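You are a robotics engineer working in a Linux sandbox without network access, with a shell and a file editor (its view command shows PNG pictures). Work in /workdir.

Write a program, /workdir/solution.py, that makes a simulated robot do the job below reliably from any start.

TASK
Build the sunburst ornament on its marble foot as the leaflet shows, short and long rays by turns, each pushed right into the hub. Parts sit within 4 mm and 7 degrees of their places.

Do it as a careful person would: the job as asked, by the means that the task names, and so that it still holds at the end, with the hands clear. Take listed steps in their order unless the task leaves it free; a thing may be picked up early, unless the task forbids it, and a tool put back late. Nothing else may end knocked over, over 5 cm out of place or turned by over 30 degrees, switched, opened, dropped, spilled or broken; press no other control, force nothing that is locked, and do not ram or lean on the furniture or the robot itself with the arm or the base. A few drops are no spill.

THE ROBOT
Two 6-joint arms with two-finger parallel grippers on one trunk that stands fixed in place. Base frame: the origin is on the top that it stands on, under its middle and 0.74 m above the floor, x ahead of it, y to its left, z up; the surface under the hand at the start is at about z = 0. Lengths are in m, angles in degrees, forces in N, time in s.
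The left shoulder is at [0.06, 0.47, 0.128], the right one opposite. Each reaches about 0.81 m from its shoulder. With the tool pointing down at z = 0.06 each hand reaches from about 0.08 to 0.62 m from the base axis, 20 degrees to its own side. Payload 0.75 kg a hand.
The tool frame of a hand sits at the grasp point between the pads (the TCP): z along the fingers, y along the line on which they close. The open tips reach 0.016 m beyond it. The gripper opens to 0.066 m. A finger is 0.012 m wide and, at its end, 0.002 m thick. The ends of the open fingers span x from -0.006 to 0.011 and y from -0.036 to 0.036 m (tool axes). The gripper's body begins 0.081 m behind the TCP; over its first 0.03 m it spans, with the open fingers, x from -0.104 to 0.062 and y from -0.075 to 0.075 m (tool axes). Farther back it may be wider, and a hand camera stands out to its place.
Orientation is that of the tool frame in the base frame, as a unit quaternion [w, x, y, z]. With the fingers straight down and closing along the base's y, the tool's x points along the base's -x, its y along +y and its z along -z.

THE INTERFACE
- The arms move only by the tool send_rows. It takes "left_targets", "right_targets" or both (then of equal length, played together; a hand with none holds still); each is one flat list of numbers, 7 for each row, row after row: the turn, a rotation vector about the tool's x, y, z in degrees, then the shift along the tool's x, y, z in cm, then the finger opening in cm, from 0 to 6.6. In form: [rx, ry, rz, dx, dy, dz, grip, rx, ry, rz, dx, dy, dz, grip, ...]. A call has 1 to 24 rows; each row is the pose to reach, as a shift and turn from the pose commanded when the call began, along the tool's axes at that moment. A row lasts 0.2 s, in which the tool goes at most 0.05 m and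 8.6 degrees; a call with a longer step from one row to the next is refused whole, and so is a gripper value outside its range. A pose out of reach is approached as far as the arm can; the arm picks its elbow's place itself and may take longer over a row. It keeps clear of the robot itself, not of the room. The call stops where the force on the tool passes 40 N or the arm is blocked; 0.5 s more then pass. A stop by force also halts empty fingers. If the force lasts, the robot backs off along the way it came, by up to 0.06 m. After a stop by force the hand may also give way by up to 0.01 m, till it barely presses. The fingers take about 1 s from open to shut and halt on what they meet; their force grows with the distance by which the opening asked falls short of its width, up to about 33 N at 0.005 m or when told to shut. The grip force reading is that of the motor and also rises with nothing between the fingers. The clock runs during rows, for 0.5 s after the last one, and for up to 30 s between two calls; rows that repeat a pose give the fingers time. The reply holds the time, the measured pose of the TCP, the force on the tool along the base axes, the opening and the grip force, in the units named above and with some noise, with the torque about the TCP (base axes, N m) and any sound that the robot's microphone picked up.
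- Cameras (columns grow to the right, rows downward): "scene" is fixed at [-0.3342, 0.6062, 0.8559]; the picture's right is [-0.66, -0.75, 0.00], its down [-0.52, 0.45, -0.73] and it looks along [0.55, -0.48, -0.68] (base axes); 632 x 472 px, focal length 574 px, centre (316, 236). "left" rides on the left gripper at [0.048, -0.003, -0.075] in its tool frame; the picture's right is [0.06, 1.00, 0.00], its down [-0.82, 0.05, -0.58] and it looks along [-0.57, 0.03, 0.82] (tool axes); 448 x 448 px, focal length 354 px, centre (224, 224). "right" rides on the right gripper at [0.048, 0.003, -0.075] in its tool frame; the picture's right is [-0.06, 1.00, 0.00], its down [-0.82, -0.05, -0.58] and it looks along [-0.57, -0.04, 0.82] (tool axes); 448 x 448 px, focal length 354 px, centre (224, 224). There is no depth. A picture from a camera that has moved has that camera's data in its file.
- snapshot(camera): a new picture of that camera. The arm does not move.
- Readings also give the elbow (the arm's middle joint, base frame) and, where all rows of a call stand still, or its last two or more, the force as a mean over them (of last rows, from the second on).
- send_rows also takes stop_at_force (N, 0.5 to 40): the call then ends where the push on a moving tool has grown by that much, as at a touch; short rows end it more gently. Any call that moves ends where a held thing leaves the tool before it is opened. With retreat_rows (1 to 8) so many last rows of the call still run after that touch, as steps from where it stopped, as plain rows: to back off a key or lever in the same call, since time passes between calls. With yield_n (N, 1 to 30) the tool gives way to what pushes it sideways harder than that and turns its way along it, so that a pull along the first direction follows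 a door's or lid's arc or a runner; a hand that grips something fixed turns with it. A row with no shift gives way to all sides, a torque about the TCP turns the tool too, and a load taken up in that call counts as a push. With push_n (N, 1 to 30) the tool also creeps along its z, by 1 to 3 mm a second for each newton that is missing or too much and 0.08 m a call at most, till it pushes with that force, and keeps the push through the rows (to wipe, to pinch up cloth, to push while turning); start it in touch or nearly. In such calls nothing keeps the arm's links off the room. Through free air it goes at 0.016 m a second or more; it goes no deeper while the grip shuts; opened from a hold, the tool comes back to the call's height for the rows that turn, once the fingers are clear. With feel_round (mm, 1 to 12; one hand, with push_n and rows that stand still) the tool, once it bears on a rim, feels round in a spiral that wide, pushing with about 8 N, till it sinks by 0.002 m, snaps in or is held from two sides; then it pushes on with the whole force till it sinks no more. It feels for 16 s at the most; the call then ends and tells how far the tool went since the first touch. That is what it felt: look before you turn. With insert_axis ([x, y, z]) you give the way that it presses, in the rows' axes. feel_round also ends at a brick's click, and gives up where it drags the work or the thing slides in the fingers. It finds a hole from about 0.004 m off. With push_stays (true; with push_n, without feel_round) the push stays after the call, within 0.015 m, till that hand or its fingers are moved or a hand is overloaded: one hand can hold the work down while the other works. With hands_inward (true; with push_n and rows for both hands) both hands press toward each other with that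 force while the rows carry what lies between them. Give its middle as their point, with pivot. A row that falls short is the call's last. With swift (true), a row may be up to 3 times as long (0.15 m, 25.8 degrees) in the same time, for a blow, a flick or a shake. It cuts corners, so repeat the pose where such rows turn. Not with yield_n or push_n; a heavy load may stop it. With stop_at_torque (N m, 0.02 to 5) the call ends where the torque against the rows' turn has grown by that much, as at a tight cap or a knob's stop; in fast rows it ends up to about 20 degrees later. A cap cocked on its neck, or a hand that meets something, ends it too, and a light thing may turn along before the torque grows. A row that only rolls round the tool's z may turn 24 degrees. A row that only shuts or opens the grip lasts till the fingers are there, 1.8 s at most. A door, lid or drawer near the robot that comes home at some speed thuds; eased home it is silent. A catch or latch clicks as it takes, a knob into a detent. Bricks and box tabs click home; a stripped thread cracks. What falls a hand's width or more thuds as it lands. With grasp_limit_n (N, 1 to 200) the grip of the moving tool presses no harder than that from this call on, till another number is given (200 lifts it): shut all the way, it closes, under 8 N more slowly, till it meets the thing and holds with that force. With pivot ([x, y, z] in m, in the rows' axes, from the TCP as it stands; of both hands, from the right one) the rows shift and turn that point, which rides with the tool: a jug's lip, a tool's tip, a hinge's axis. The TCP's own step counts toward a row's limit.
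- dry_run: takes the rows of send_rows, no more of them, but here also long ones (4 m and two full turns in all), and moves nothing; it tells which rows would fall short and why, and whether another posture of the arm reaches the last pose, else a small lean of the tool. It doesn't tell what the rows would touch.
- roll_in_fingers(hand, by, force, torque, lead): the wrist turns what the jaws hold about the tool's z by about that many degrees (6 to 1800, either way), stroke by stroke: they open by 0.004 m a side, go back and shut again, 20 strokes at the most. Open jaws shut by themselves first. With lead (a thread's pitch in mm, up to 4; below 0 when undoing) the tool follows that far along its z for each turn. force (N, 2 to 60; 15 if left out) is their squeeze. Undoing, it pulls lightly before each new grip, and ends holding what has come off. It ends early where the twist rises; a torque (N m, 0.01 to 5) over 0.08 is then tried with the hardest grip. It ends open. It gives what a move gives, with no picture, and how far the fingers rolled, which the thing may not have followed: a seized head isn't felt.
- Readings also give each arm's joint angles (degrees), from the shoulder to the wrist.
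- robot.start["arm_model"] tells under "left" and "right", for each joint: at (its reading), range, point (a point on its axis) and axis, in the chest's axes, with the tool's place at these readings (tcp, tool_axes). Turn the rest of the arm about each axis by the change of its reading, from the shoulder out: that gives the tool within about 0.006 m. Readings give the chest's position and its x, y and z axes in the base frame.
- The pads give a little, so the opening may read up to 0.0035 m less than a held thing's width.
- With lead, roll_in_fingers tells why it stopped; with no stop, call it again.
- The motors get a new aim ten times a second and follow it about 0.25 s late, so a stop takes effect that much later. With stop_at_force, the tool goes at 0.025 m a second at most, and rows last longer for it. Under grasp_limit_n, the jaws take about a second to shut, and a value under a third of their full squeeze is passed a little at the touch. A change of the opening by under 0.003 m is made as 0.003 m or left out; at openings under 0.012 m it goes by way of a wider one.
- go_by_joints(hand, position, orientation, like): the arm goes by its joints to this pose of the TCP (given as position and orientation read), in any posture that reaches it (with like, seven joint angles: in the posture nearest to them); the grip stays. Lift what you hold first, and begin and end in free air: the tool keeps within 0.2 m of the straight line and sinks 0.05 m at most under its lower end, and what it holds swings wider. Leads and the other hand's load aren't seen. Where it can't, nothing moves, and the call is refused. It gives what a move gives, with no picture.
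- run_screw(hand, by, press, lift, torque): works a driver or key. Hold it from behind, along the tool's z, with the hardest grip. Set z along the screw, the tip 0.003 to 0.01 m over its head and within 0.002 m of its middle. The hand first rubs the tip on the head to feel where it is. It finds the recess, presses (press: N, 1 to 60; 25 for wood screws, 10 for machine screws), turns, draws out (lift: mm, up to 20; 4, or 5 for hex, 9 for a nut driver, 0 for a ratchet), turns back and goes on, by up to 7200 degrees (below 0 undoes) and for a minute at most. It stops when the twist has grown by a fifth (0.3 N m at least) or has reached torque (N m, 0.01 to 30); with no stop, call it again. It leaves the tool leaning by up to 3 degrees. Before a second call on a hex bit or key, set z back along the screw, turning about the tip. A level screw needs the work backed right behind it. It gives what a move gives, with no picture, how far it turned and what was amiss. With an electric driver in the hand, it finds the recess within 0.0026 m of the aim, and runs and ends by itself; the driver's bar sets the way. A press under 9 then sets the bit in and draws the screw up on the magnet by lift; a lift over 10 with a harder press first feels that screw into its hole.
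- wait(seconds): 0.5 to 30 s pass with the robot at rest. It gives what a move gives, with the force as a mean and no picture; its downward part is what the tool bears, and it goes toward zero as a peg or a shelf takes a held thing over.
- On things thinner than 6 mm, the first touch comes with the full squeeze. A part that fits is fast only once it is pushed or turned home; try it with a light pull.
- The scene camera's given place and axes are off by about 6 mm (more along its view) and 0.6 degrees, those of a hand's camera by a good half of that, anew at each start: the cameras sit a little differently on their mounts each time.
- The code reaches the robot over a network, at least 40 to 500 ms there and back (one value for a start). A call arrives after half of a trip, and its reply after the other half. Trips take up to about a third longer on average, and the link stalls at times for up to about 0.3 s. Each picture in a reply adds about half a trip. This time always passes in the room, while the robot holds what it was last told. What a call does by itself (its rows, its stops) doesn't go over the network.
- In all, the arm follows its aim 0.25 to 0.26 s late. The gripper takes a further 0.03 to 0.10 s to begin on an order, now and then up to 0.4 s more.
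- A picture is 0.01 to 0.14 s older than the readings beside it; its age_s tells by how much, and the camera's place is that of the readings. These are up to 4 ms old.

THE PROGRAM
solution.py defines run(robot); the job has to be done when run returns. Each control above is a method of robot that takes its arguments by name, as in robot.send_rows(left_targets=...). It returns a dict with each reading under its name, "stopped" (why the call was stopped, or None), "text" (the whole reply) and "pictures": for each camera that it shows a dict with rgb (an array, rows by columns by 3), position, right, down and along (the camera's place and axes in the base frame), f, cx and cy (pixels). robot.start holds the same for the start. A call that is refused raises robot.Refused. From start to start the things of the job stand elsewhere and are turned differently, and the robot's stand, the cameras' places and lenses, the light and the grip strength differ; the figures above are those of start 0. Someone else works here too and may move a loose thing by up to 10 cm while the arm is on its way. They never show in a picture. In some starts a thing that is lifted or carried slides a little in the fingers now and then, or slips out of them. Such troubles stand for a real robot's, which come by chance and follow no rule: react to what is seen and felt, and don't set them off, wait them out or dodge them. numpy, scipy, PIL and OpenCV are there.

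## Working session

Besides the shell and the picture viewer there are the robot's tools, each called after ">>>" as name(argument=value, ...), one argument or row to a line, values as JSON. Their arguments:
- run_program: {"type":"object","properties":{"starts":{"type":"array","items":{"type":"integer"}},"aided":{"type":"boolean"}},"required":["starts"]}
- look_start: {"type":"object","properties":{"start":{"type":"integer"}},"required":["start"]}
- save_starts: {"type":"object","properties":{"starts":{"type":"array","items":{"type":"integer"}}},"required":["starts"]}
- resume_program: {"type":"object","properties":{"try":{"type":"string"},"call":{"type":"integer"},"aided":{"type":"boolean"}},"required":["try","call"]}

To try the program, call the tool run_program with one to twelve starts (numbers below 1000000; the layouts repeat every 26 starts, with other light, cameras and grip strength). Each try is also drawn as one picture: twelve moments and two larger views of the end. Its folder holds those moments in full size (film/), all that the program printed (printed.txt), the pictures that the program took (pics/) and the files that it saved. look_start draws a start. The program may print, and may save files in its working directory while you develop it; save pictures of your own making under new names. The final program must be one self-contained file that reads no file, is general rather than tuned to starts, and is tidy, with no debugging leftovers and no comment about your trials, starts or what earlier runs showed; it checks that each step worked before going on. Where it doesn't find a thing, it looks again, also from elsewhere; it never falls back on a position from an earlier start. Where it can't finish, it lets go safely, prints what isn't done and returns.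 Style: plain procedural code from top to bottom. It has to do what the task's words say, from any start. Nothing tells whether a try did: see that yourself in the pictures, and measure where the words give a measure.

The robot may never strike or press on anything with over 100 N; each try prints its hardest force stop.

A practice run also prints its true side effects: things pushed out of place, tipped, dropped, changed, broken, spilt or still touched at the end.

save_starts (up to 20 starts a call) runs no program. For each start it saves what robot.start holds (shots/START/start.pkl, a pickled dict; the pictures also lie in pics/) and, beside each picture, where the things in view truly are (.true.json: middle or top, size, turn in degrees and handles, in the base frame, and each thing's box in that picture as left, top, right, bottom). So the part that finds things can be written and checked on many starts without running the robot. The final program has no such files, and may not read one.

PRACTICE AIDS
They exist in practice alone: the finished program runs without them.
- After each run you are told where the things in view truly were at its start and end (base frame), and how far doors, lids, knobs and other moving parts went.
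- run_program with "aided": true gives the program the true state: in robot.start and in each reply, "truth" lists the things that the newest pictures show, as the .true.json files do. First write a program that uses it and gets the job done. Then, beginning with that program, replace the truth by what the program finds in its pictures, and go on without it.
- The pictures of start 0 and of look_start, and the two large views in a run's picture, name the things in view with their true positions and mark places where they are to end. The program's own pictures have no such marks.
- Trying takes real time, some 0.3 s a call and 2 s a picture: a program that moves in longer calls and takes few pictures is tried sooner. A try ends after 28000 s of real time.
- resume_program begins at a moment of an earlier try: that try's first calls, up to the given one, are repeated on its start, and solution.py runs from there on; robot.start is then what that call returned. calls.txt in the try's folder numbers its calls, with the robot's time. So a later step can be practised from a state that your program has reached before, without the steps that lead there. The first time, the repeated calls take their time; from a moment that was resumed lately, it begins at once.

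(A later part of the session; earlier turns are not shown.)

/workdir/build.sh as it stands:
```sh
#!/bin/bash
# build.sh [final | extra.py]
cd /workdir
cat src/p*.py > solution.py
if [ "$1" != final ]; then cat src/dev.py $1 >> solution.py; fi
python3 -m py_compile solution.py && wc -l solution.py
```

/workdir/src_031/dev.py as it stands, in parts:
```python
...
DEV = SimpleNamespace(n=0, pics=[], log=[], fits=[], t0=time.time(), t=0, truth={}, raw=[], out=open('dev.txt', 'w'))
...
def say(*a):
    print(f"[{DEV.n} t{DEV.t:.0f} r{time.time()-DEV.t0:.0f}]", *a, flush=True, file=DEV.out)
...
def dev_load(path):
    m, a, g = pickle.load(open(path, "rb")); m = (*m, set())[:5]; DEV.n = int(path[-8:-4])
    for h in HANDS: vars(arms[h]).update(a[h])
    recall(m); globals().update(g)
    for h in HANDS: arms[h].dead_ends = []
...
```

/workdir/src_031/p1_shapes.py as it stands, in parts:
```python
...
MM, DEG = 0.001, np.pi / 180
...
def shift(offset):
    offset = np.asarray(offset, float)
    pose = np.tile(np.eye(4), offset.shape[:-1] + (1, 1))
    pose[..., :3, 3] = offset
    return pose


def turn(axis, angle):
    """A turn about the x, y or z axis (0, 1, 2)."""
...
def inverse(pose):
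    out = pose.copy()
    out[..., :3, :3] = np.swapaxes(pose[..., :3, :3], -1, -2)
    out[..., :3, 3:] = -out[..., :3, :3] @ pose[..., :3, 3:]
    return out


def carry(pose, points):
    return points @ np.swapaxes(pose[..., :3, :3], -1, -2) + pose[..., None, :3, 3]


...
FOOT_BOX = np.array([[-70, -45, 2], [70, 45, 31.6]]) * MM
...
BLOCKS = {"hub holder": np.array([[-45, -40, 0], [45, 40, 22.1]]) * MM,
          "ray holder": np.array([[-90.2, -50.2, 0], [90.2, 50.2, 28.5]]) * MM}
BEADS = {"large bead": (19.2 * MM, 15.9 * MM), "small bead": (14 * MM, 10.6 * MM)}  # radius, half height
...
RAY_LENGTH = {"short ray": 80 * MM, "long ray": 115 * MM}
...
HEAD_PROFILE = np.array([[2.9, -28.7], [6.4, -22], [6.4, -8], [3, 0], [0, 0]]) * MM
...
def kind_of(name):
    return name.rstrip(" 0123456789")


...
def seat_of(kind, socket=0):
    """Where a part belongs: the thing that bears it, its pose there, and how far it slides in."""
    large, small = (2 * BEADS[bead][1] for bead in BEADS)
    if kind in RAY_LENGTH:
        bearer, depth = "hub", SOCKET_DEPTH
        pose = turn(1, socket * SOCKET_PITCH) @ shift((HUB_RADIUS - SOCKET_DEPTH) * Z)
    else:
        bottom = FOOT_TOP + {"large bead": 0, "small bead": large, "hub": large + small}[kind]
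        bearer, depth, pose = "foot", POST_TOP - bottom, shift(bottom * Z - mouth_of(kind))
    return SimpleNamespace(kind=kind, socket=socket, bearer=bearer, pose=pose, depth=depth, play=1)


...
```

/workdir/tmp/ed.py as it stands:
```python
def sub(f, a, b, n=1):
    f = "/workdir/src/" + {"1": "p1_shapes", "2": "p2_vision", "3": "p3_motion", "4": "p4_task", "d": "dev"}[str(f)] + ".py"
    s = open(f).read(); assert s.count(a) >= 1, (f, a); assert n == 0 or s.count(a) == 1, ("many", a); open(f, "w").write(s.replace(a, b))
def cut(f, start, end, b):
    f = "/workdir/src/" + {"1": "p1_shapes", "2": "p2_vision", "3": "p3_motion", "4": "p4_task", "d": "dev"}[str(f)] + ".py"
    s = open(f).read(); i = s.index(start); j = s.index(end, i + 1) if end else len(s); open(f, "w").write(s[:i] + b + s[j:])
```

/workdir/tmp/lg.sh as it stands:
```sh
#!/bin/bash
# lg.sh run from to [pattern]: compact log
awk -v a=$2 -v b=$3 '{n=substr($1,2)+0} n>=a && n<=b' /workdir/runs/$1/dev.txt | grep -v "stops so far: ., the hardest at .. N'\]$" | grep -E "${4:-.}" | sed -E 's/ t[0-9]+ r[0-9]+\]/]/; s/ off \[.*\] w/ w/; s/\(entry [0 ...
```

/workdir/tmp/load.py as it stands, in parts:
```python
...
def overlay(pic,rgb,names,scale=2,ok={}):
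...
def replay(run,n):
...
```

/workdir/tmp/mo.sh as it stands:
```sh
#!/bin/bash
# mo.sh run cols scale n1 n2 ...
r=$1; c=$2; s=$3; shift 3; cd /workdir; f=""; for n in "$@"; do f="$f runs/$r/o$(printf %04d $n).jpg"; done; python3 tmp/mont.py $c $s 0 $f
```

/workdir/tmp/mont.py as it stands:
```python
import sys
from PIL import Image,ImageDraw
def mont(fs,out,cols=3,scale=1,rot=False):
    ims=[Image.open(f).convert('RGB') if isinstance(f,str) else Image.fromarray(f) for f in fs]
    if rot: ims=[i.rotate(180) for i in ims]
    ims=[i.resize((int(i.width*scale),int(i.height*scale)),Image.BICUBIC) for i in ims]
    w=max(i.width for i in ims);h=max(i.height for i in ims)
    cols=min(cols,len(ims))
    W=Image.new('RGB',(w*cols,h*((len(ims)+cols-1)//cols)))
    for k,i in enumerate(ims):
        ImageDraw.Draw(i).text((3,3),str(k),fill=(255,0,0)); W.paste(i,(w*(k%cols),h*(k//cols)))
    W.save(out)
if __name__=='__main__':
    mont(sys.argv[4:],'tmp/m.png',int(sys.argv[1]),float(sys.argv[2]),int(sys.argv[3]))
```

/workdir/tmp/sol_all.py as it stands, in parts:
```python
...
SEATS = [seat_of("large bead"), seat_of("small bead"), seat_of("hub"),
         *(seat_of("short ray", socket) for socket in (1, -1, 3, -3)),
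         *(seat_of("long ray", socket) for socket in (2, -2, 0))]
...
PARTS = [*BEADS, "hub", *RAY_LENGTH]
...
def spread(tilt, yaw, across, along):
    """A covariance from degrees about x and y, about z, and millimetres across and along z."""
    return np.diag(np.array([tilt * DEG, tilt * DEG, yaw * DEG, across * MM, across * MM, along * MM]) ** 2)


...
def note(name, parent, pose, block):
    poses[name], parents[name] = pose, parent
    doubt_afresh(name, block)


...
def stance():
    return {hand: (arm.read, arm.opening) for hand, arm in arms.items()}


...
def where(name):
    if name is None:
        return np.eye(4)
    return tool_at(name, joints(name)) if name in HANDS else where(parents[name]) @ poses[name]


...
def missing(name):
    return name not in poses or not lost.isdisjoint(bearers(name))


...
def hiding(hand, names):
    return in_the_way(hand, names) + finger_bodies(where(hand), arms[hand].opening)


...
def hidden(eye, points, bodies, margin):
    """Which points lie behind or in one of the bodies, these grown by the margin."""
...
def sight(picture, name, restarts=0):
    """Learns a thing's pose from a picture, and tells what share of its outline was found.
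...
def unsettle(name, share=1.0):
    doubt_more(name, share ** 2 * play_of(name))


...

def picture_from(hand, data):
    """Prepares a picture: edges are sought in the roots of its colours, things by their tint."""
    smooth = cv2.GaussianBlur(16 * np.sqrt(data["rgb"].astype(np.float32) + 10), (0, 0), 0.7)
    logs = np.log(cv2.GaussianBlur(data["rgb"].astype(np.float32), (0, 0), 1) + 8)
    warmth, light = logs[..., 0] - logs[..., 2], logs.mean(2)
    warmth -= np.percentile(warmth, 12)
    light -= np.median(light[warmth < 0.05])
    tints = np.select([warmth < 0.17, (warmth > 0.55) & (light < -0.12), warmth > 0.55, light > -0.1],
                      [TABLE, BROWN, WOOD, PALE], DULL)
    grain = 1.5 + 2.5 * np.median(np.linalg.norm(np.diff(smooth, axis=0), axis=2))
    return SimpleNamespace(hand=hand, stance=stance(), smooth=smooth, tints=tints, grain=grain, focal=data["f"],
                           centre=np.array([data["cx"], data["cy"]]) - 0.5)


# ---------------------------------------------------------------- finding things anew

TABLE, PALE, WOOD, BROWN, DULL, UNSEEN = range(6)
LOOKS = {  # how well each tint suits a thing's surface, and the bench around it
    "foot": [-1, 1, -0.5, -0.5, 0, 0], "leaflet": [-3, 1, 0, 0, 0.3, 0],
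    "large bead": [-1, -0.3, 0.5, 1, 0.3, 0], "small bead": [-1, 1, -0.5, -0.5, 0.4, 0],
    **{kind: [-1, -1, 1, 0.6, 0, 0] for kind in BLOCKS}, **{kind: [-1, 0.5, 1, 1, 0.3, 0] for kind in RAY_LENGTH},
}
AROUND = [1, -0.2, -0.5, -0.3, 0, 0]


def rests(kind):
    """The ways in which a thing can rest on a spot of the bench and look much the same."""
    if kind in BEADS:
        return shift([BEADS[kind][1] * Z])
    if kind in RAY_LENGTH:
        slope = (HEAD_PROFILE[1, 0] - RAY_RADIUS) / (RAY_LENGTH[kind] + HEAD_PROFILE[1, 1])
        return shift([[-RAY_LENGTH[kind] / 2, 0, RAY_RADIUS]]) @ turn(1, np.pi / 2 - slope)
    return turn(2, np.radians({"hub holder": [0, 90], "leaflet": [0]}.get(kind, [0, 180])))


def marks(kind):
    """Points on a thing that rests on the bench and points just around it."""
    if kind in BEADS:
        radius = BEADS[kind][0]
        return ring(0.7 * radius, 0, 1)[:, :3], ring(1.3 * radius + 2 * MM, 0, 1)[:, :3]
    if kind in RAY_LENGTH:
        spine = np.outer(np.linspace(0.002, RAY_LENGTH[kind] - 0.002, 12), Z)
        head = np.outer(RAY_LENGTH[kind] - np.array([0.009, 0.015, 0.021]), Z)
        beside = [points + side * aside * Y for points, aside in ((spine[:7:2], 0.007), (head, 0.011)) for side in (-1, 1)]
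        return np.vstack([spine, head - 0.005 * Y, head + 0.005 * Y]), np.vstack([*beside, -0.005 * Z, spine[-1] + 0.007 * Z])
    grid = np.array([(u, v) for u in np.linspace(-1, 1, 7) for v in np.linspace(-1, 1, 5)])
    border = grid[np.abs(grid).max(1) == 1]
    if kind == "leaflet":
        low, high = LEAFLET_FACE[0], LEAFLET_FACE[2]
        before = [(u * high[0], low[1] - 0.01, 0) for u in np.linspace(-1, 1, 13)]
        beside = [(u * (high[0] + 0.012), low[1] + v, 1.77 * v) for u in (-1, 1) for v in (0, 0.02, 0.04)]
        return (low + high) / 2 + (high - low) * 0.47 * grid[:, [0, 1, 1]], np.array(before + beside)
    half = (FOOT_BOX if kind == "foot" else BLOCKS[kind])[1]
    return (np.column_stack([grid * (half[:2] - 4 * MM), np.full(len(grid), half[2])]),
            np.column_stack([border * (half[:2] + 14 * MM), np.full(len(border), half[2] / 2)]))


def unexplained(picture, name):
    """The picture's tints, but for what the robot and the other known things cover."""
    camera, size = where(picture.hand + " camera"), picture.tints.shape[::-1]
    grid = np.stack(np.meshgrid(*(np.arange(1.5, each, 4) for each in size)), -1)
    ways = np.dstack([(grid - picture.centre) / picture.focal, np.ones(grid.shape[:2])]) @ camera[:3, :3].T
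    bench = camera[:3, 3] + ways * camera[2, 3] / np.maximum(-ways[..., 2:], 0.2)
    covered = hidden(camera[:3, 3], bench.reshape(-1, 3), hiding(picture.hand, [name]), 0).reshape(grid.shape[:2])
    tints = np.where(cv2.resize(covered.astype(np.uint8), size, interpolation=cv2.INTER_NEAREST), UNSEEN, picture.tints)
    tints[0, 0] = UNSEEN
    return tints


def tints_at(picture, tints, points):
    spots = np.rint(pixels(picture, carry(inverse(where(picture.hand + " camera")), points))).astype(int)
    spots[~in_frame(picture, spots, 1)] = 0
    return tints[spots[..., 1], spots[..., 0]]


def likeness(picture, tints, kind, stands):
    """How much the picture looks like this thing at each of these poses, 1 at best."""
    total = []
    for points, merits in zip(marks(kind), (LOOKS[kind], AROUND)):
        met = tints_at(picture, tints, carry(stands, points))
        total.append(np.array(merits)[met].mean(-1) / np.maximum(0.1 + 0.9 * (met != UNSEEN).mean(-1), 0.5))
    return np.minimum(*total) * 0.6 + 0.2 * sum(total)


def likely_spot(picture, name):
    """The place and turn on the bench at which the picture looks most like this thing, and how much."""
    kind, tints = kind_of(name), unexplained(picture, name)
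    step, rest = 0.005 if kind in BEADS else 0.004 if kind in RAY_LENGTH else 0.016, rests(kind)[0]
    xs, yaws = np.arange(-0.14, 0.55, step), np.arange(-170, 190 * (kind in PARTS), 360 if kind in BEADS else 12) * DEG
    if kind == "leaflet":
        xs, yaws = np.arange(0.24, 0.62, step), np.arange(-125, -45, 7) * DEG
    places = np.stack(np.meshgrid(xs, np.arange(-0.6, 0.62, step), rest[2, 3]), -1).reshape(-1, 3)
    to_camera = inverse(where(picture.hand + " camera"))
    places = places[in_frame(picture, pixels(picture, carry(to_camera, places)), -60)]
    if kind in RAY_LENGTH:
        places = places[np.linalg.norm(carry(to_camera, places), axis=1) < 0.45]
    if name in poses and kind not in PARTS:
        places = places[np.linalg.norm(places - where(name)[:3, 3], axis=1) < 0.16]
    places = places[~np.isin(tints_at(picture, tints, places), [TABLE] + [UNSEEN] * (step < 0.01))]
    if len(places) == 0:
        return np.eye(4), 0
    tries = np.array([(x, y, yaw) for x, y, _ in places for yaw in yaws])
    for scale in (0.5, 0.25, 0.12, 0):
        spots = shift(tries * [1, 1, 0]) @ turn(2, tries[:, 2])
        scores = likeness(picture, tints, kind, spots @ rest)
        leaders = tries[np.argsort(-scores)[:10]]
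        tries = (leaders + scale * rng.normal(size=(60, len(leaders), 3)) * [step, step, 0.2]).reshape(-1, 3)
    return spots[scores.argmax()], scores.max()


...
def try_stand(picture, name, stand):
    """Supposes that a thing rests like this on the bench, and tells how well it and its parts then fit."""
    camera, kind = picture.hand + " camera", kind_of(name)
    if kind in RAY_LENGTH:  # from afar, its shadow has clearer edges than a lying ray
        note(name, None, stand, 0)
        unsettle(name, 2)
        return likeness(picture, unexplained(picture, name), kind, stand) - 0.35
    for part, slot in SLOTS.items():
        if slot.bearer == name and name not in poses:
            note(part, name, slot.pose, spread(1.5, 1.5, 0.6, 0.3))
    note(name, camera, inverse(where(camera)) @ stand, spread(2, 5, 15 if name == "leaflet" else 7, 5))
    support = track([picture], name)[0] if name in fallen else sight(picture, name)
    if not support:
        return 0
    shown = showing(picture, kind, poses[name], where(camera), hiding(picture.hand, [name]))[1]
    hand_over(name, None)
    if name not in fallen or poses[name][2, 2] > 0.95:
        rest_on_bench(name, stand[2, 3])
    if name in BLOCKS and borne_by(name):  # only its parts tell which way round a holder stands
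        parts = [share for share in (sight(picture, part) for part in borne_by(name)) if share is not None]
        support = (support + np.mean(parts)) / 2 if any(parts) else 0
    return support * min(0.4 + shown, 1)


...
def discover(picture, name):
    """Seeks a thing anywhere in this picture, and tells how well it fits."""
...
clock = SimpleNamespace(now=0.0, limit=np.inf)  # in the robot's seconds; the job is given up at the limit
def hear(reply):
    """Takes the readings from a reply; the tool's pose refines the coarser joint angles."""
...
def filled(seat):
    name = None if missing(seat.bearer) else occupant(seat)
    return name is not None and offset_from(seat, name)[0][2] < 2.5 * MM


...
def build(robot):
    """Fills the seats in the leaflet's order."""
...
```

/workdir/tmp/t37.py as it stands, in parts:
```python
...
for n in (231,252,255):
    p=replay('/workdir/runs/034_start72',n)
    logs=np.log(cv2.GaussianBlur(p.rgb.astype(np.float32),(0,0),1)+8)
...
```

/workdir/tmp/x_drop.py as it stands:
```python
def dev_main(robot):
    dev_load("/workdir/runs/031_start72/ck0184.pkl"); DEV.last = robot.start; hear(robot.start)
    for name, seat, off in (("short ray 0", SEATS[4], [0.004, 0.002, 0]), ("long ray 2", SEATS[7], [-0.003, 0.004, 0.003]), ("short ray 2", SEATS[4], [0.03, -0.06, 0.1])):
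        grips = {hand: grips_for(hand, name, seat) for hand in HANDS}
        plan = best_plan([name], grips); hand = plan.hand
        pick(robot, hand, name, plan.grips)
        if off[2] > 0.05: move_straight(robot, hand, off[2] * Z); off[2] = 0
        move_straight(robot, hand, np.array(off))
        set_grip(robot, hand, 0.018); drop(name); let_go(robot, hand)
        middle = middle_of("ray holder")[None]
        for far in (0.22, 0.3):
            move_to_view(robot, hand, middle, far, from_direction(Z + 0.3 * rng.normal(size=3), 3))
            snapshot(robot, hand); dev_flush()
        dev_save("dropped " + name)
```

View /workdir/tmp/m.png

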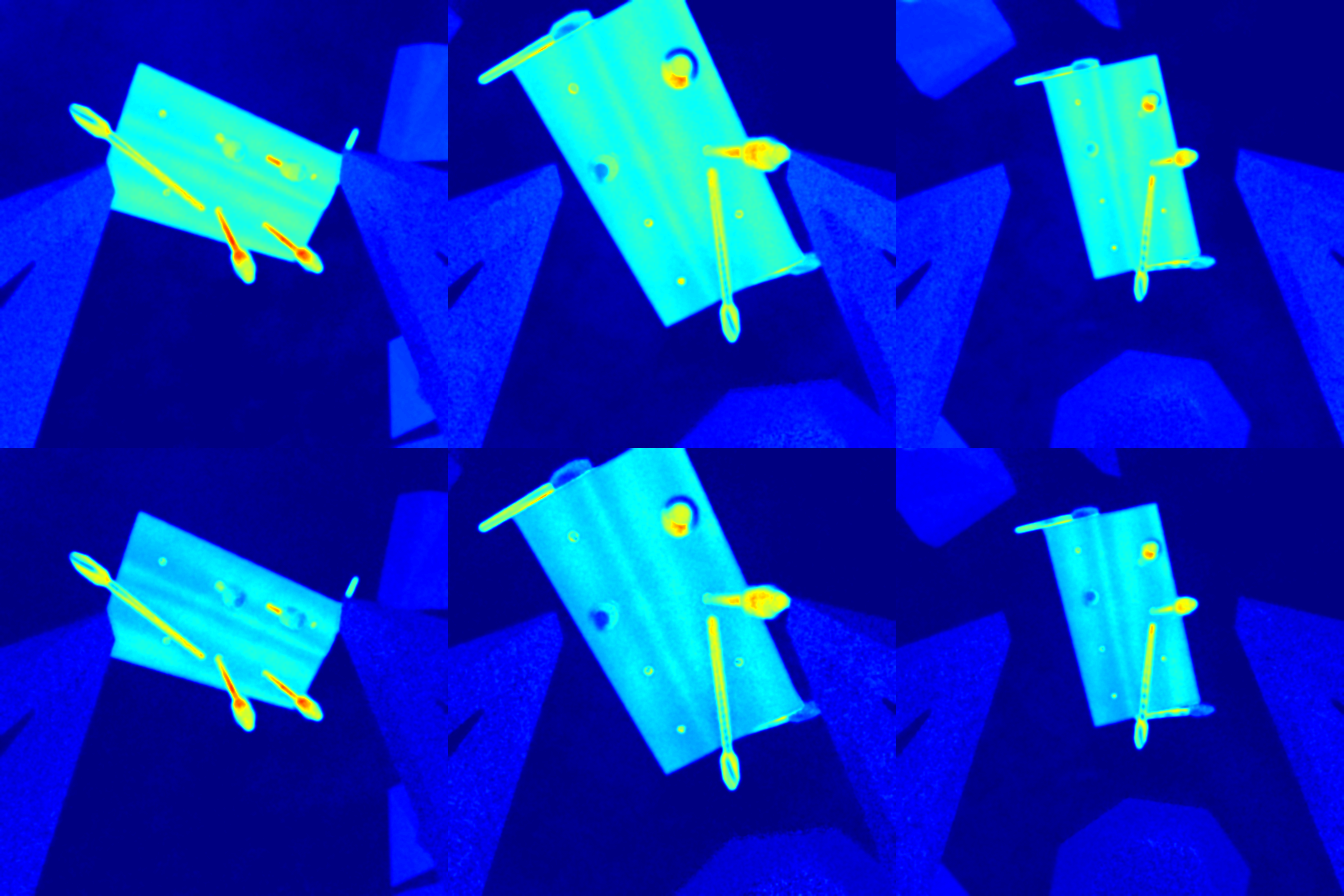

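```bash
cd /workdir/tmp && python3 - <<'E'
from ed import *
cut(2,'def picture_from(hand, data):','def marks(kind):','''def picture_from(hand, data):
    """Prepares a picture: edges are sought in the roots of its colours, things by their tint."""
    smooth = cv2.GaussianBlur(16 * np.sqrt(data["rgb"].astype(np.float32) + 10), (0, 0), 0.7)
    logs = np.log(cv2.GaussianBlur(data["rgb"].astype(np.float32), (0, 0), 1) + 8)
    warmth, light = logs[..., 0] - logs[..., 2], logs.mean(2)
    warmth -= np.percentile(warmth, 12)
    light -= np.median(light[warmth < 0.05])
    tints = np.select([warmth < 0.17, (warmth > 0.55) & (light < -0.12), warmth > 0.55, light > -0.1],
                      [TABLE, BROWN, WOOD, PALE], DULL)
    yellow = cv2.morphologyEx(logs[..., 1] - logs[..., 2], cv2.MORPH_CLOSE, np.ones((3, 3)))
    brass = cv2.morphologyEx(yellow, cv2.MORPH_TOPHAT, cv2.getStructuringElement(cv2.MORPH_ELLIPSE, (31, 31))) > 0.13
    grain = 1.5 + 2.5 * np.median(np.linalg.norm(np.diff(smooth, axis=0), axis=2))
    return SimpleNamespace(hand=hand, stance=stance(), smooth=smooth, tints=tints, brass=brass & (tints != TABLE),
                           grain=grain, focal=data["f"], centre=np.array([data["cx"], data["cy"]]) - 0.5)


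# ---------------------------------------------------------------- finding things anew

TABLE, PALE, WOOD, BROWN, DULL, UNSEEN, BRASS = range(7)
BARE, NO_RAY = [1, -0.2, -0.5, -0.3, 0, 0], [1, 0.9, 1, 0.3, 0.6, 0, -0.8]
LOOKS = {  # how well each tint suits a thing's surface, and what lies around it
    "foot": ([-1, 1, -0.5, -0.5, 0, 0], BARE),
    "leaflet": ([-3, 1, 0, 0, 0.3, 0], BARE),
    "large bead": ([-1, -0.3, 0.5, 1, 0.3, 0], BARE),
    "small bead": ([-1, 1, -0.5, -0.5, 0.4, 0], BARE),
    "hub holder": ([-1, -1, 1, 0.6, 0, 0], BARE),
    "ray holder": ([-1, -1, 1, 0.6, 0, 0], BARE),
    "short ray": ([-1, 0, -0.3, 0.8, 0.3, 0, 1], NO_RAY),
    "long ray": ([-1, 0, -0.3, 0, 0, 0, 1], NO_RAY),
}
TOPS = {"foot": FOOT_BOX[1], **{name: box[1] for name, box in BLOCKS.items()}}  # half sizes and height


def rests(kind):
    """The ways in which a thing can rest on a spot and look much the same."""
    if kind in BEADS:
        return shift([BEADS[kind][1] * Z])
    return turn(2, np.radians({"hub holder": [0, 90], "ray holder": [0, 180], "foot": [0, 180]}.get(kind, [0])))


def ground_at(points):
    """The height of the bench, or of the block on it, at each point."""
    return np.max([0 * points[..., 2]] + [
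        top[2] * (np.abs(carry(inverse(where(name)), points)[..., :2]) < top[:2]).all(-1)
        for name, top in TOPS.items() if not missing(name)], axis=0)


def lying(kind, spots):
    """A ray's poses along the x of these spots: it rests on the two points that hold its middle highest."""
    middle = 0.55 * RAY_LENGTH[kind]
    along = np.linspace(0, RAY_LENGTH[kind] - 0.008, 12) - middle
    radii = np.interp(along + middle - RAY_LENGTH[kind], HEAD_PROFILE[:-1, 1], HEAD_PROFILE[:-1, 0])
    heights = ground_at(carry(spots, np.outer(along, X))) + radii
    before, after = np.array(list(product(np.flatnonzero(along < 0), np.flatnonzero(along > 0)))).T
    slopes = (heights[:, after] - heights[:, before]) / (along[after] - along[before])
    levels = heights[:, before] - slopes * along[before]
    slope = np.clip(slopes[np.arange(len(spots)), levels.argmax(1)], -0.7, 0.7)
    return spots @ shift(np.outer(levels.max(1), Z)) @ turn(1, np.pi / 2 - np.arctan(slope)) @ shift(-middle * Z)


''')
cut(2,'''        spine = np.outer(np.linspace(0.002''','''    grid = np.array([(u, v)''','''        length = RAY_LENGTH[kind]
        spine = np.outer(np.linspace(0.002, length - 0.002, 12), Z)
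        head = np.outer(length - np.array([0.011, 0.015, 0.019]), Z)
        beside = np.vstack([spine[:7:2] + 0.007 * Y, head + 0.011 * Y])
        beyond = np.outer([-0.012, -0.008, -0.004, length + 0.005], Z)
        return np.vstack([spine, head - 0.004 * Y, head + 0.004 * Y]), np.vstack([beside, beside * [1, -1, 1], beyond])
''')
sub(2,'''    half = (FOOT_BOX if kind == "foot" else BLOCKS[kind])[1]
''','''    half = TOPS[kind]
''')
sub(2,'''    """The picture's tints, but for what the robot and the other known things cover."""
    camera, size = where(picture.hand + " camera"), picture.tints.shape[::-1]
''','''    """The picture's tints, but for what the robot and the other known things cover; a ray may lie on a block."""
    camera, size, is_ray = where(picture.hand + " camera"), picture.tints.shape[::-1], kind_of(name) in RAY_LENGTH
''')
sub(2,'''    covered = hidden(camera[:3, 3], bench.reshape(-1, 3), hiding(picture.hand, [name]), 0).reshape(grid.shape[:2])
    tints = np.where(cv2.resize(covered.astype(np.uint8), size, interpolation=cv2.INTER_NEAREST), UNSEEN, picture.tints)
''','''    bodies = hiding(picture.hand, [name, *TOPS] if is_ray else [name])
    covered = hidden(camera[:3, 3], bench.reshape(-1, 3), bodies, 0).reshape(grid.shape[:2]).astype(np.uint8)
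    covered = cv2.resize(covered, size, interpolation=cv2.INTER_NEAREST) > 0
    tints = np.select([covered, picture.brass & is_ray], [UNSEEN, BRASS], picture.tints)
''')
sub(2,'zip(marks(kind), (LOOKS[kind], AROUND))','zip(marks(kind), LOOKS[kind])')
sub(2,'''    if kind in RAY_LENGTH:
        places = places[np.linalg.norm(carry(to_camera, places), axis=1) < 0.45]
    if name in poses and kind not in PARTS:
        places = places[np.linalg.norm(places - where(name)[:3, 3], axis=1) < 0.16]
    places = places[~np.isin(tints_at(picture, tints, places), [TABLE] + [UNSEEN] * (step < 0.01))]
''','''    if name in poses and kind not in PARTS:
        places = places[np.linalg.norm(places - where(name)[:3, 3], axis=1) < 0.16]
    if kind in RAY_LENGTH:
        above = tints_at(picture, tints, places[:, None] + np.outer([3, 12, 21, 31], Z) * MM)
        places = places[(above == BRASS).any(1) & (np.linalg.norm(carry(to_camera, places), axis=1) < 0.45)]
    else:
        places = places[~np.isin(tints_at(picture, tints, places), [TABLE] + [UNSEEN] * (kind in BEADS))]
''')
sub(2,'''        spots = shift(tries * [1, 1, 0]) @ turn(2, tries[:, 2])
''','''        spots = shift(tries * [1, 1, 0]) @ turn(2, tries[:, 2])
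        spots = lying(kind, spots) if kind in RAY_LENGTH else spots
''')
sub(2,'''        note(name, None, stand, 0)
        unsettle(name, 2)
''','''        note(name, None, stand, abs(stand[2, 2]) * spread(6, 0, 6, 6))
        unsettle(name, 2)
''')
E
grep -n "def carry" -A6 ../src/p1_shapes.py; grep -n "def turn" -A10 ../src/p1_shapes.py
cat > t38.py <<'E'
from load import *
ims=[]
for run,n,names in [('034_start72',208,['short ray 0']),('034_start72',211,['short ray 0']),('034_start72',228,['long ray 2']),('034_start72',231,['long ray 2']),('034_start72',252,['long ray 2','short ray 0','short ray 2']),('034_start72',255,['long ray 2','short ray 0','short ray 2'])]:
    p=replay('/workdir/runs/'+run,n); ok={}
    for k in ('ray holder','foot'): sight(p,k)
    for name in names:
        t=time.time(); spot,score=likely_spot(p,name); d=discover(p,name); ok[name]=d>0
        print(n,name,f"{score:.2f} {d:.2f}",carry(spot,np.array([[0,0,RAY_LENGTH[kind_of(name)]/2]]))[0],f"slope {spot[2,2]:.2f} {time.time()-t:.1f}s")
        if not d: note(name,None,spot,0)
    ims.append(cv2.resize(overlay(p,p.rgb,names,2,ok),(448,448),interpolation=cv2.INTER_AREA))
cv2.imwrite('m.png',np.vstack([np.hstack(ims[:3]),np.hstack(ims[3:])])[...,::-1])
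E
python3 t38.py
```

```text
55:def carry(pose, points):
56-    return points @ np.swapaxes(pose[..., :3, :3], -1, -2) + pose[..., None, :3, 3]
57-
58-
59-def from_twist(twist):
60-    """The pose for a rotation vector followed by a shift."""
61-    pose = shift(twist[..., 3:])
38:def turn(axis, angle):
39-    """A turn about the x, y or z axis (0, 1, 2)."""
40-    pose = np.tile(np.eye(4), np.shape(angle) + (1, 1))
41-    i, j = (axis + 1) % 3, (axis + 2) % 3
42-    pose[..., i, i] = pose[..., j, j] = np.cos(angle)
43-    pose[..., j, i] = np.sin(angle)
44-    pose[..., i, j] = -np.sin(angle)
45-    return pose
46-
47-
48-def inverse(pose):
208 short ray 0 1.00 0.65 [ 0.203 -0.11   0.005] slope 0.06 1.4s
211 short ray 0 1.00 0.65 [ 0.201 -0.11   0.005] slope 0.06 1.3s
228 long ray 2 0.98 0.64 [ 0.175 -0.295  0.032] slope -0.46 0.9s
231 long ray 2 1.00 0.65 [ 0.188 -0.286  0.031] slope 0.00 1.0s
252 long ray 2 0.91 0.56 [ 0.183 -0.277  0.032] slope 0.01 1.0s
252 short ray 0 0.96 0.57 [ 0.202 -0.108  0.005] slope 0.06 1.6s
252 short ray 2 0.88 0.53 [ 0.191 -0.263  0.034] slope 0.06 1.6s
255 long ray 2 1.00 0.65 [ 0.183 -0.278  0.031] slope 0.00 0.9s
255 short ray 0 0.97 0.62 [ 0.197 -0.321  0.017] slope -0.33 1.5s
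255 short ray 2 0.88 0.54 [ 0.202 -0.111  0.005] slope 0.06 1.5s
```

```bash
cd /workdir/tmp && python3 - <<'E'
from ed import *
sub(2,'''bench.reshape(-1, 3), bodies, 0).reshape(grid.shape[:2]).astype(np.uint8)
    covered = cv2.resize(covered, size, interpolation=cv2.INTER_NEAREST) > 0
''','''bench.reshape(-1, 3), bodies, 2.5 * MM * is_ray).reshape(grid.shape[:2])
    covered = cv2.resize(covered.astype(np.uint8), size, interpolation=cv2.INTER_NEAREST) > 0
''')
sub(2,'''        scores = likeness(picture, tints, kind, spots @ rest)
''','''        scores = likeness(picture, tints, kind, spots @ rest) - 0.25 * np.abs(spots[:, 2, 2]) * (kind in RAY_LENGTH)
''')
E
python3 t38.py
```

```text
208 short ray 0 0.99 0.65 [ 0.203 -0.109  0.005] slope 0.06 1.3s
211 short ray 0 0.99 0.65 [ 0.201 -0.11   0.005] slope 0.06 1.2s
228 long ray 2 0.93 0.58 [ 0.181 -0.293  0.031] slope 0.00 0.9s
231 long ray 2 1.00 0.65 [ 0.187 -0.284  0.031] slope 0.00 1.0s
252 long ray 2 0.91 0.56 [ 0.182 -0.278  0.031] slope 0.00 1.0s
252 short ray 0 0.94 0.61 [ 0.201 -0.11   0.005] slope 0.06 1.6s
252 short ray 2 0.58 0.00 [ 0.265 -0.185  0.034] slope 0.06 1.6s
255 long ray 2 0.99 0.64 [ 0.183 -0.278  0.031] slope 0.00 0.9s
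255 short ray 0 0.96 0.62 [ 0.195 -0.323  0.005] slope 0.06 1.5s
255 short ray 2 0.89 0.53 [ 0.202 -0.11   0.005] slope 0.06 1.5s
```

View /workdir/tmp/m.png

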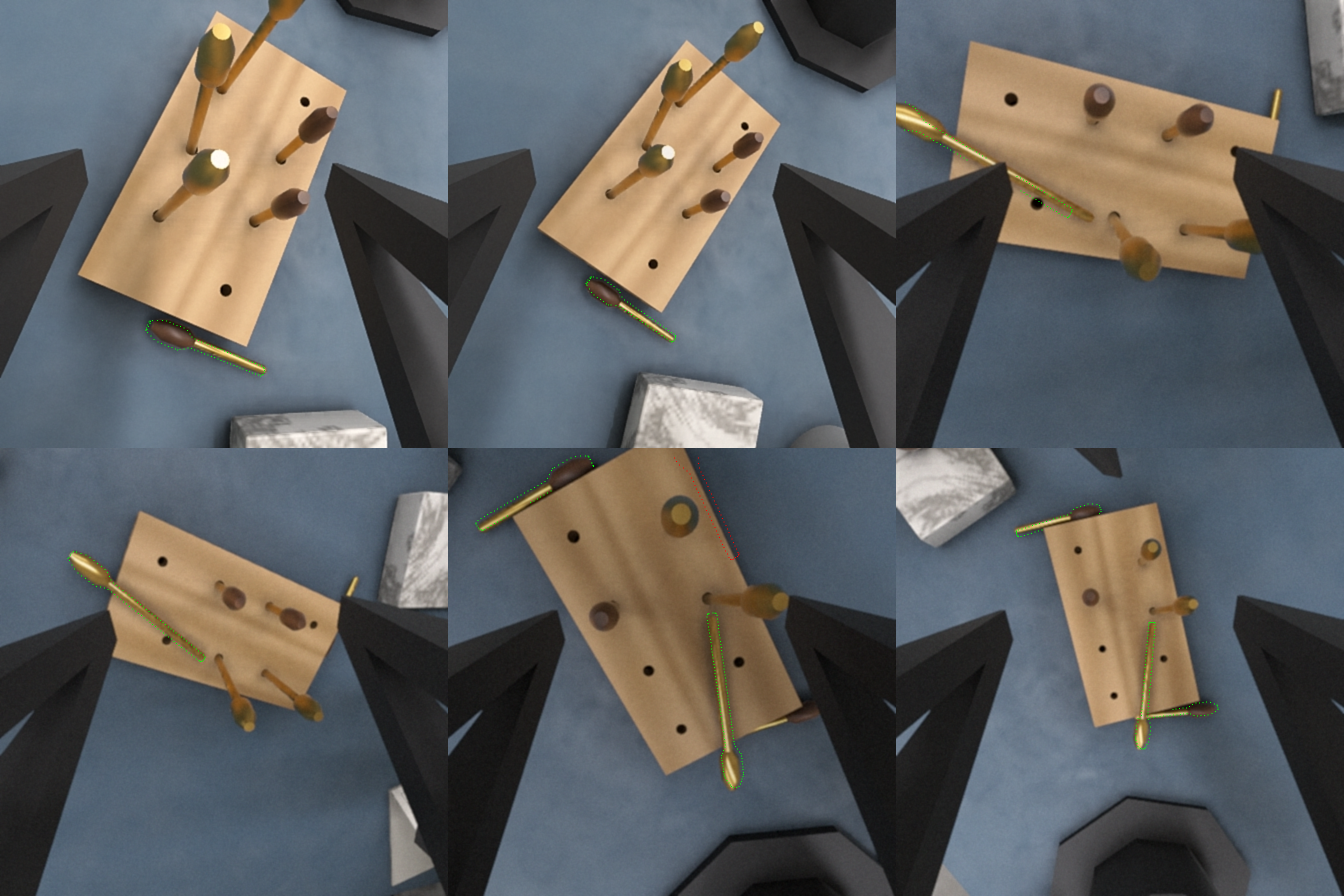

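```bash
cd /workdir && cat > tmp/x_rec.py <<'E'
def dev_main(robot):
    dev_load("/workdir/runs/034_start72/ck0255.pkl"); DEV.last = robot.start; hear(robot.start); clock.limit = clock.now + 800
    build(robot)
    say([filled(s) for s in SEATS])
E
./build.sh tmp/x_rec.py; tail -3 runs/034_start72/calls.txt
```

```text
2448 solution.py
253 508.7 s dry_run
254 510.2 s send_rows
255 510.4 s snapshot
```

>>> resume_program(
  try="034_start72",
  call=255,
)

```text
start 72: the program ran to its end; ended at 1405 s after 446 calls; force stops 0; side effects: none; picture: runs/035_start72/film.png
truly, at the start (base frame, m): large bead middle [0.196, 0.128, 0.016], turned 177.0 degrees; small bead middle [0.259, 0.072, 0.011], turned 31.0 degrees; round hub middle [0.186, 0.23, 0.064], turned -94.0 degrees; short ray middle [0.088, -0.118, 0.049], turned -107.0 degrees; long ray middle [0.129, -0.156, 0.066], turned -107.0 degrees; short ray middle [0.075, -0.16, 0.049], turned -107.0 degrees; long ray middle [0.116, -0.196, 0.066], turned -107.0 degrees; short ray middle [0.062, -0.202, 0.049], turned -107.0 degrees; long ray middle [0.107, -0.24, 0.066], turned -107.0 degrees; short ray middle [0.049, -0.244, 0.049], turned -107.0 degrees; marble foot middle [0.14, 0.0, 0.053], turned -90.0 degrees; leaflet middle [0.452, 0.235, 0.133], turned -74.0 degrees; hub holder middle [0.186, 0.23, 0.019], turned -94.0 degrees; ray holder middle [0.093, -0.189, 0.014], turned -107.0 degrees
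truly, at the end (base frame, m): large bead middle [0.15, -0.004, 0.048], turned -161.0 degrees; small bead middle [0.149, -0.004, 0.075], turned 23.0 degrees; round hub middle [0.149, -0.006, 0.127], turned -98.0 degrees; short ray middle [0.193, -0.127, 0.005], turned -122.0 degrees; long ray middle [0.119, -0.156, 0.066], turned -122.0 degrees; short ray middle [0.151, 0.018, 0.181], turned -82.0 degrees; long ray middle [0.094, -0.196, 0.066], turned -97.0 degrees; short ray middle [0.157, 0.051, 0.145], turned 154.0 degrees; long ray middle [0.138, -0.08, 0.143], turned -12.0 degrees; short ray middle [0.145, -0.034, 0.178], turned -115.0 degrees; ray holder middle [0.077, -0.181, 0.014], turned -121.0 degrees; marble foot middle [0.149, -0.004, 0.053], turned -98.0 degrees; hub holder middle [0.199, 0.207, 0.019], turned -93.0 degrees; leaflet middle [0.452, 0.235, 0.133], turned -74.0 degrees
the right arm doesn't reach that far
the short ray can't be lined up
the right arm stopped: stopped in row 7 (right hand): the arm was blocked (hand on something outside); the commanded pose is now the measured one
the short ray is not where it was
the short ray is not where it was
the right arm stopped: stopped in row 6 (right hand): the held thing left the tool; the commanded pose is now the measured one
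the hub is not where it was
```

```bash
cd /workdir && W=170 tmp/lg.sh 035_start72 0 9999 "TROUBLE|PICK|in hand|INSERT|PUTDOWN|grip (left|right) 0|FITTED|PASS|DRAG|dragged \[|SEARCH|ROOM|STOW|go approach|go engage" | head -90
```

```text
[255] SEARCH short ray 0
[260] PICK short ray 1 right skew 0
[263] go approach right [ 45. -28. 160. 85. 28. -108.] cost 3.7 best 3.7 of 77
[268] grip right 0 -> 11.2 mm 33.0 N
[270] in hand pad [-4.17 -0.99 59.41] lean -50 roll -1 w 11.2
[270] INSERT short ray 1 right
[272] go engage right [ 71. 25. 58. 29. 84. -45.] cost 1.6 best 1.6 of 7
[291] FITTED short ray 1 -1 [ 0.57 -0.25 0.39] True hub [ -0.43 0.85 125.72] rot [-0.1 -0.67 0.22]
[291] PICK short ray 0 right skew 0
[294] go approach right [ 42. -36. 153. 16. 56. -15.] cost 6.0 best 6.0 of 15
[299] grip right 0 -> 11.5 mm 33.3 N
[301] in hand pad [ 0.41 -0.13 68.59] lean 77 roll 0 w 11.5
[301] INSERT short ray 0 right
[303] go engage right [ 53. 19. 94. 47. 104. -25.] cost 0.7 best 0.7 of 9
[316] TROUBLE Failed("the right arm doesn't reach that far") lost set()
[316] PASS short ray 0 right
[323] go approach left [ -46. 7. 133. -143. 50. -79.] cost 10.1 best 10.1 of 42
[330] grip left 0 -> 4.6 mm 32.8 N
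[334] in hand pad [-1.36 1.68 35.01] lean 76 roll -0 w 4.6
[334] PASS short ray 0 left
[341] go approach right [ 37. 7. 96. 47. 76. -41.] cost 4.6 best 4.6 of 361
[348] grip right 0 -> 11.5 mm 32.4 N
[352] in hand pad [-0.2 0.65 65.28] lean -31 roll 0 w 11.5
[352] INSERT short ray 0 right
[355] go engage right [ 58. -17. 134. 60. 46. 145.] cost 0.6 best 0.6 of 21
[397] TROUBLE Failed("the short ray can't be lined up") lost set()
[397] STOW short ray 0
[397] INSERT short ray 0 right
[400] go engage right [ 16. -12. 147. 56. 81. -137.] cost 0.8 best 0.8 of 8
[419] TROUBLE Failed('the right arm stopped: stopped in row 7 (right hand): the arm was blocked (hand on something outside); the commanded pose is now the measured one') 
[419] PUTDOWN short ray 0 right
[424] SEARCH short ray 0
[430] PICK short ray 0 right skew 0
[433] go approach right [ 47. 25. 90. -15. 73. -58.] cost 6.9 best 6.9 of 33
[443] grip right 0 -> 4.6 mm 33.5 N
[445] in hand pad [-24.41 0.94 65.47] lean -59 roll 1 w 4.6
[445] INSERT short ray 0 right
[448] go engage right [ 48. 5. 110. 54. 84. 156.] cost 0.6 best 0.6 of 10
[499] FITTED short ray 0 3 [-0.42 0.8 6.38] False hub [ 1.31 0.33 126.02] rot [-0.68 2.71 0.1 ]
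[502] go approach right [ 58. -13. 126. 48. 49. 135.] cost 1.9 best 1.9 of 618
[508] grip right 0 -> 5.3 mm 32.7 N
[537] TROUBLE Failed('the short ray is not where it was') lost {'short ray 0'}
[537] SEARCH short ray 0
[541] ROOM ['short ray 0', 'short ray 2'] 15.234018439423588 False 3s
[541] PICK short ray 0 right skew 0
[544] go approach right [ 72. 15. 106. 8. 72. 145.] cost 13.3 best 13.3 of 4
[545] TROUBLE Failed('the short ray is not where it was') lost {'short ray 0'}
[545] SEARCH short ray 0
[549] ROOM ['short ray 0', 'short ray 2'] 16.60656487555322 True 1s
[549] DRAG ray holder right [-117.89 5.4 -0.01] turn -11 cost 1.3 open 29 at [-0.72 32.85 48.32]
[553] go approach right [ 22. 28. 110. 43. 96. -149.] cost 1.8 best 1.8 of 50
[558] grip right 0 -> 4.6 mm 32.8 N
[565] dragged [-106.64 11.08 0.01] turn -25.8
[565] PICK short ray 2 right skew 0
[568] go approach right [44. 25. 99. 34. 76. 51.] cost 7.0 best 7.0 of 22
[572] grip right 0 -> 11.2 mm 33.2 N
[574] in hand pad [-2.49 -0.06 65.81] lean -51 roll 0 w 11.2
[574] INSERT short ray 2 right
[577] TROUBLE Failed('the right arm stopped: stopped in row 6 (right hand): the held thing left the tool; the commanded pose is now the measured one') lost set()
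[579] SEARCH short ray 2
[583] ROOM ['short ray 0', 'short ray 2'] 14.948156573757403 False 7s
[583] PICK short ray 0 right skew 0
[586] go approach right [ 30. -10. 139. 13. 64. 36.] cost 13.3 best 13.3 of 30
[590] grip right 0 -> 11.5 mm 32.9 N
[592] in hand pad [-5.18 0.02 66.44] lean -71 roll -0 w 11.5
[592] PASS short ray 0 right
[599] go approach left [ -60. 28. 105. -139. 50. -68.] cost 7.4 best 7.4 of 22
[606] grip left 0 -> 4.6 mm 32.9 N
[610] in hand pad [-2.69 -0.07 35.75] lean 75 roll -0 w 4.6
[610] INSERT short ray 0 left
[613] go engage left [-48. 26. 106. -69. 104. 37.] cost 2.5 best 2.5 of 10
[639] TROUBLE Failed('the hub is not where it was') lost {'hub'}
[639] SEARCH hub
[644] INSERT short ray 0 left
[646] go engage left [-57. 32. 73. -42. 115. 21.] cost 7.1 best 7.1 of 6
[686] FITTED short ray 0 -3 [2.2 1.52 0.64] True hub [ 1.68 0.46 125.23] rot [-0.44 2.62 0.09]
[686] DRAG ray holder right [-20.9 27.44 -0. ] turn 15 cost 1.3 open 29 at [-46.13 32.55 48.32]
[690] go approach right [ 24. 9. 143. 66. 74. -152.] cost 1.8 best 1.8 of 66
[694] grip right 0 -> 4.6 mm 33.1 N
[701] dragged [-16.48 24.79 -0.03] turn 15.3
```

```bash
cd /workdir && W=210 tmp/lg.sh 035_start72 255 316 "pic|seen|creep|mouth" | grep -vE "^\[2[6-8]" | sed -E 's/(foot|hub|sr3|lr0|lr1):[0-9.\/]+ ?//g' | head -40;  ls runs/035_start72/o0{25,29,30,31}*.jpg | xargs -n1 basename | tr '\n' ' '
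```

```text
[291] pic 290 right sr1:0.74/3 sr1:0.74/3 sr1:0.75/2 lr2:0.07/0 lr2:0.06/5 lr2:0.13/6 lr2:0.07/1 lr2:0.08/1 lr2:0.09/1 <discover long ray 2 0.00>
[291] pic 291 left sr0:0.52/0 sr1:0.86/1 sr1:0.85/1 sr1:0.84/1 sr2:0.76/0 lr2:0.10/9 l
[291] seen [ 0.57 -0.25 0.39] tilt 4.1 +-0.24
[295] pic 295 right sr0:0.36/5 sr0:0.40/2 sr0:0.40/1 lr2:0.09/1 lr2:0.11/18 lr2:0.13/5 <discover long ray 2 0.00>
[297] creep 2 calls; miss [-0.94 0.42 -0.49] rot [-0.19 -0.36 0.17]
[298] pic 298 right sr0:0.31/1 sr0:0.33/1 sr0:0.33/1 lr2:0.05/7 lr2:0.05/3 lr2:0.06/2 <discover long ray 2 0.00>
[301] pic 301 right sr0:0.54/1 sr0:0.54/1 sr0:0.55/0 <discover long ray 2 0.46>
[303] mouth [ 3.97 3.05 41.7 ] tilt 0.7 +-1.04 F [-5.0, -9.6, -0.2] w 11.5
[307] pic 306 right sr0:0.57/2 sr0:0.57/0 sr0:0.54/0 sr0:0.57/1 sr0:0.55/1
[307] pic 307 left sr0:0.48/16 sr0:0.54/24 sr0:0.56/1 sr0:0.56/19 sr0:0.54/1 sr1:0.56/11 sr2:0.42/5 
[307] seen [ 1.96 12.43 43.62] tilt 2.4 +-0.36
[308] mouth [ 4.91 5.02 24.71] tilt 0.9 +-0.34 F [-4.2, -10.7, 0.4] w 11.5
[309] mouth [ 2.93 2.8 24.76] tilt 0.7 +-0.34 F [-3.3, -10.2, 0.1] w 11.5
[310] mouth [ 0.62 1.01 25.02] tilt 0.3 +-0.34 F [-4.2, -10.1, -0.1] w 11.5
[311] mouth [ 0.58 -0.15 24.59] tilt 0.3 +-0.34 F [-5.2, -9.9, 0.0] w 11.5
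[311] creep 4 calls; miss [-0.33 -0.43 0.48] rot [ 0.01 -0.31 -0.09]
[313] pic 312 right sr0:0.45/2 sr0:0.49/1 sr0:0.37/0 sr0:0.46/3 sr0:0.36/0
[313] pic 313 left sr0:0.16/1 sr0:0.23/16 sr0:0.67/7 sr0:0.22/14 sr0:0.71/1 sr1:0.63/5 sr2:0.39/4 
[313] seen [-5.67 11.66 22.84] tilt 9.7 +-0.37
[314] mouth [ 0.24 -0.41 24.94] tilt 0.3 +-0.40 F [-4.4, -11.2, 0.1] w 11.5
[314] creep 1 calls; miss [-0.07 -0. 0.47] rot [0.2 0.23 0.22]
[316] pic 315 right sr0:0.47/3 sr0:0.45/2 sr0:0.46/1 sr0:0.47/0 sr0:0.44/1
[316] pic 316 left sr0:0.17/3 sr0:0.22/15 sr0:0.69/7 sr0:0.45/9 sr0:0.72/1 sr1:0.59/1 sr2:0.45/3 
[316] seen [-5.95 10.83 25.25] tilt 10.9 +-0.35
o0290.jpg o0291.jpg o0295.jpg o0298.jpg o0301.jpg o0306.jpg o0307.jpg o0312.jpg o0313.jpg o0315.jpg o0316.jpg ls: cannot access 'runs/035_start72/o025*.jpg': No such file or directory
```

```bash
cd /workdir && tmp/mo.sh 035_start72 3 0.5 260 295 298 301 307 313
```

```text
(no output)
```

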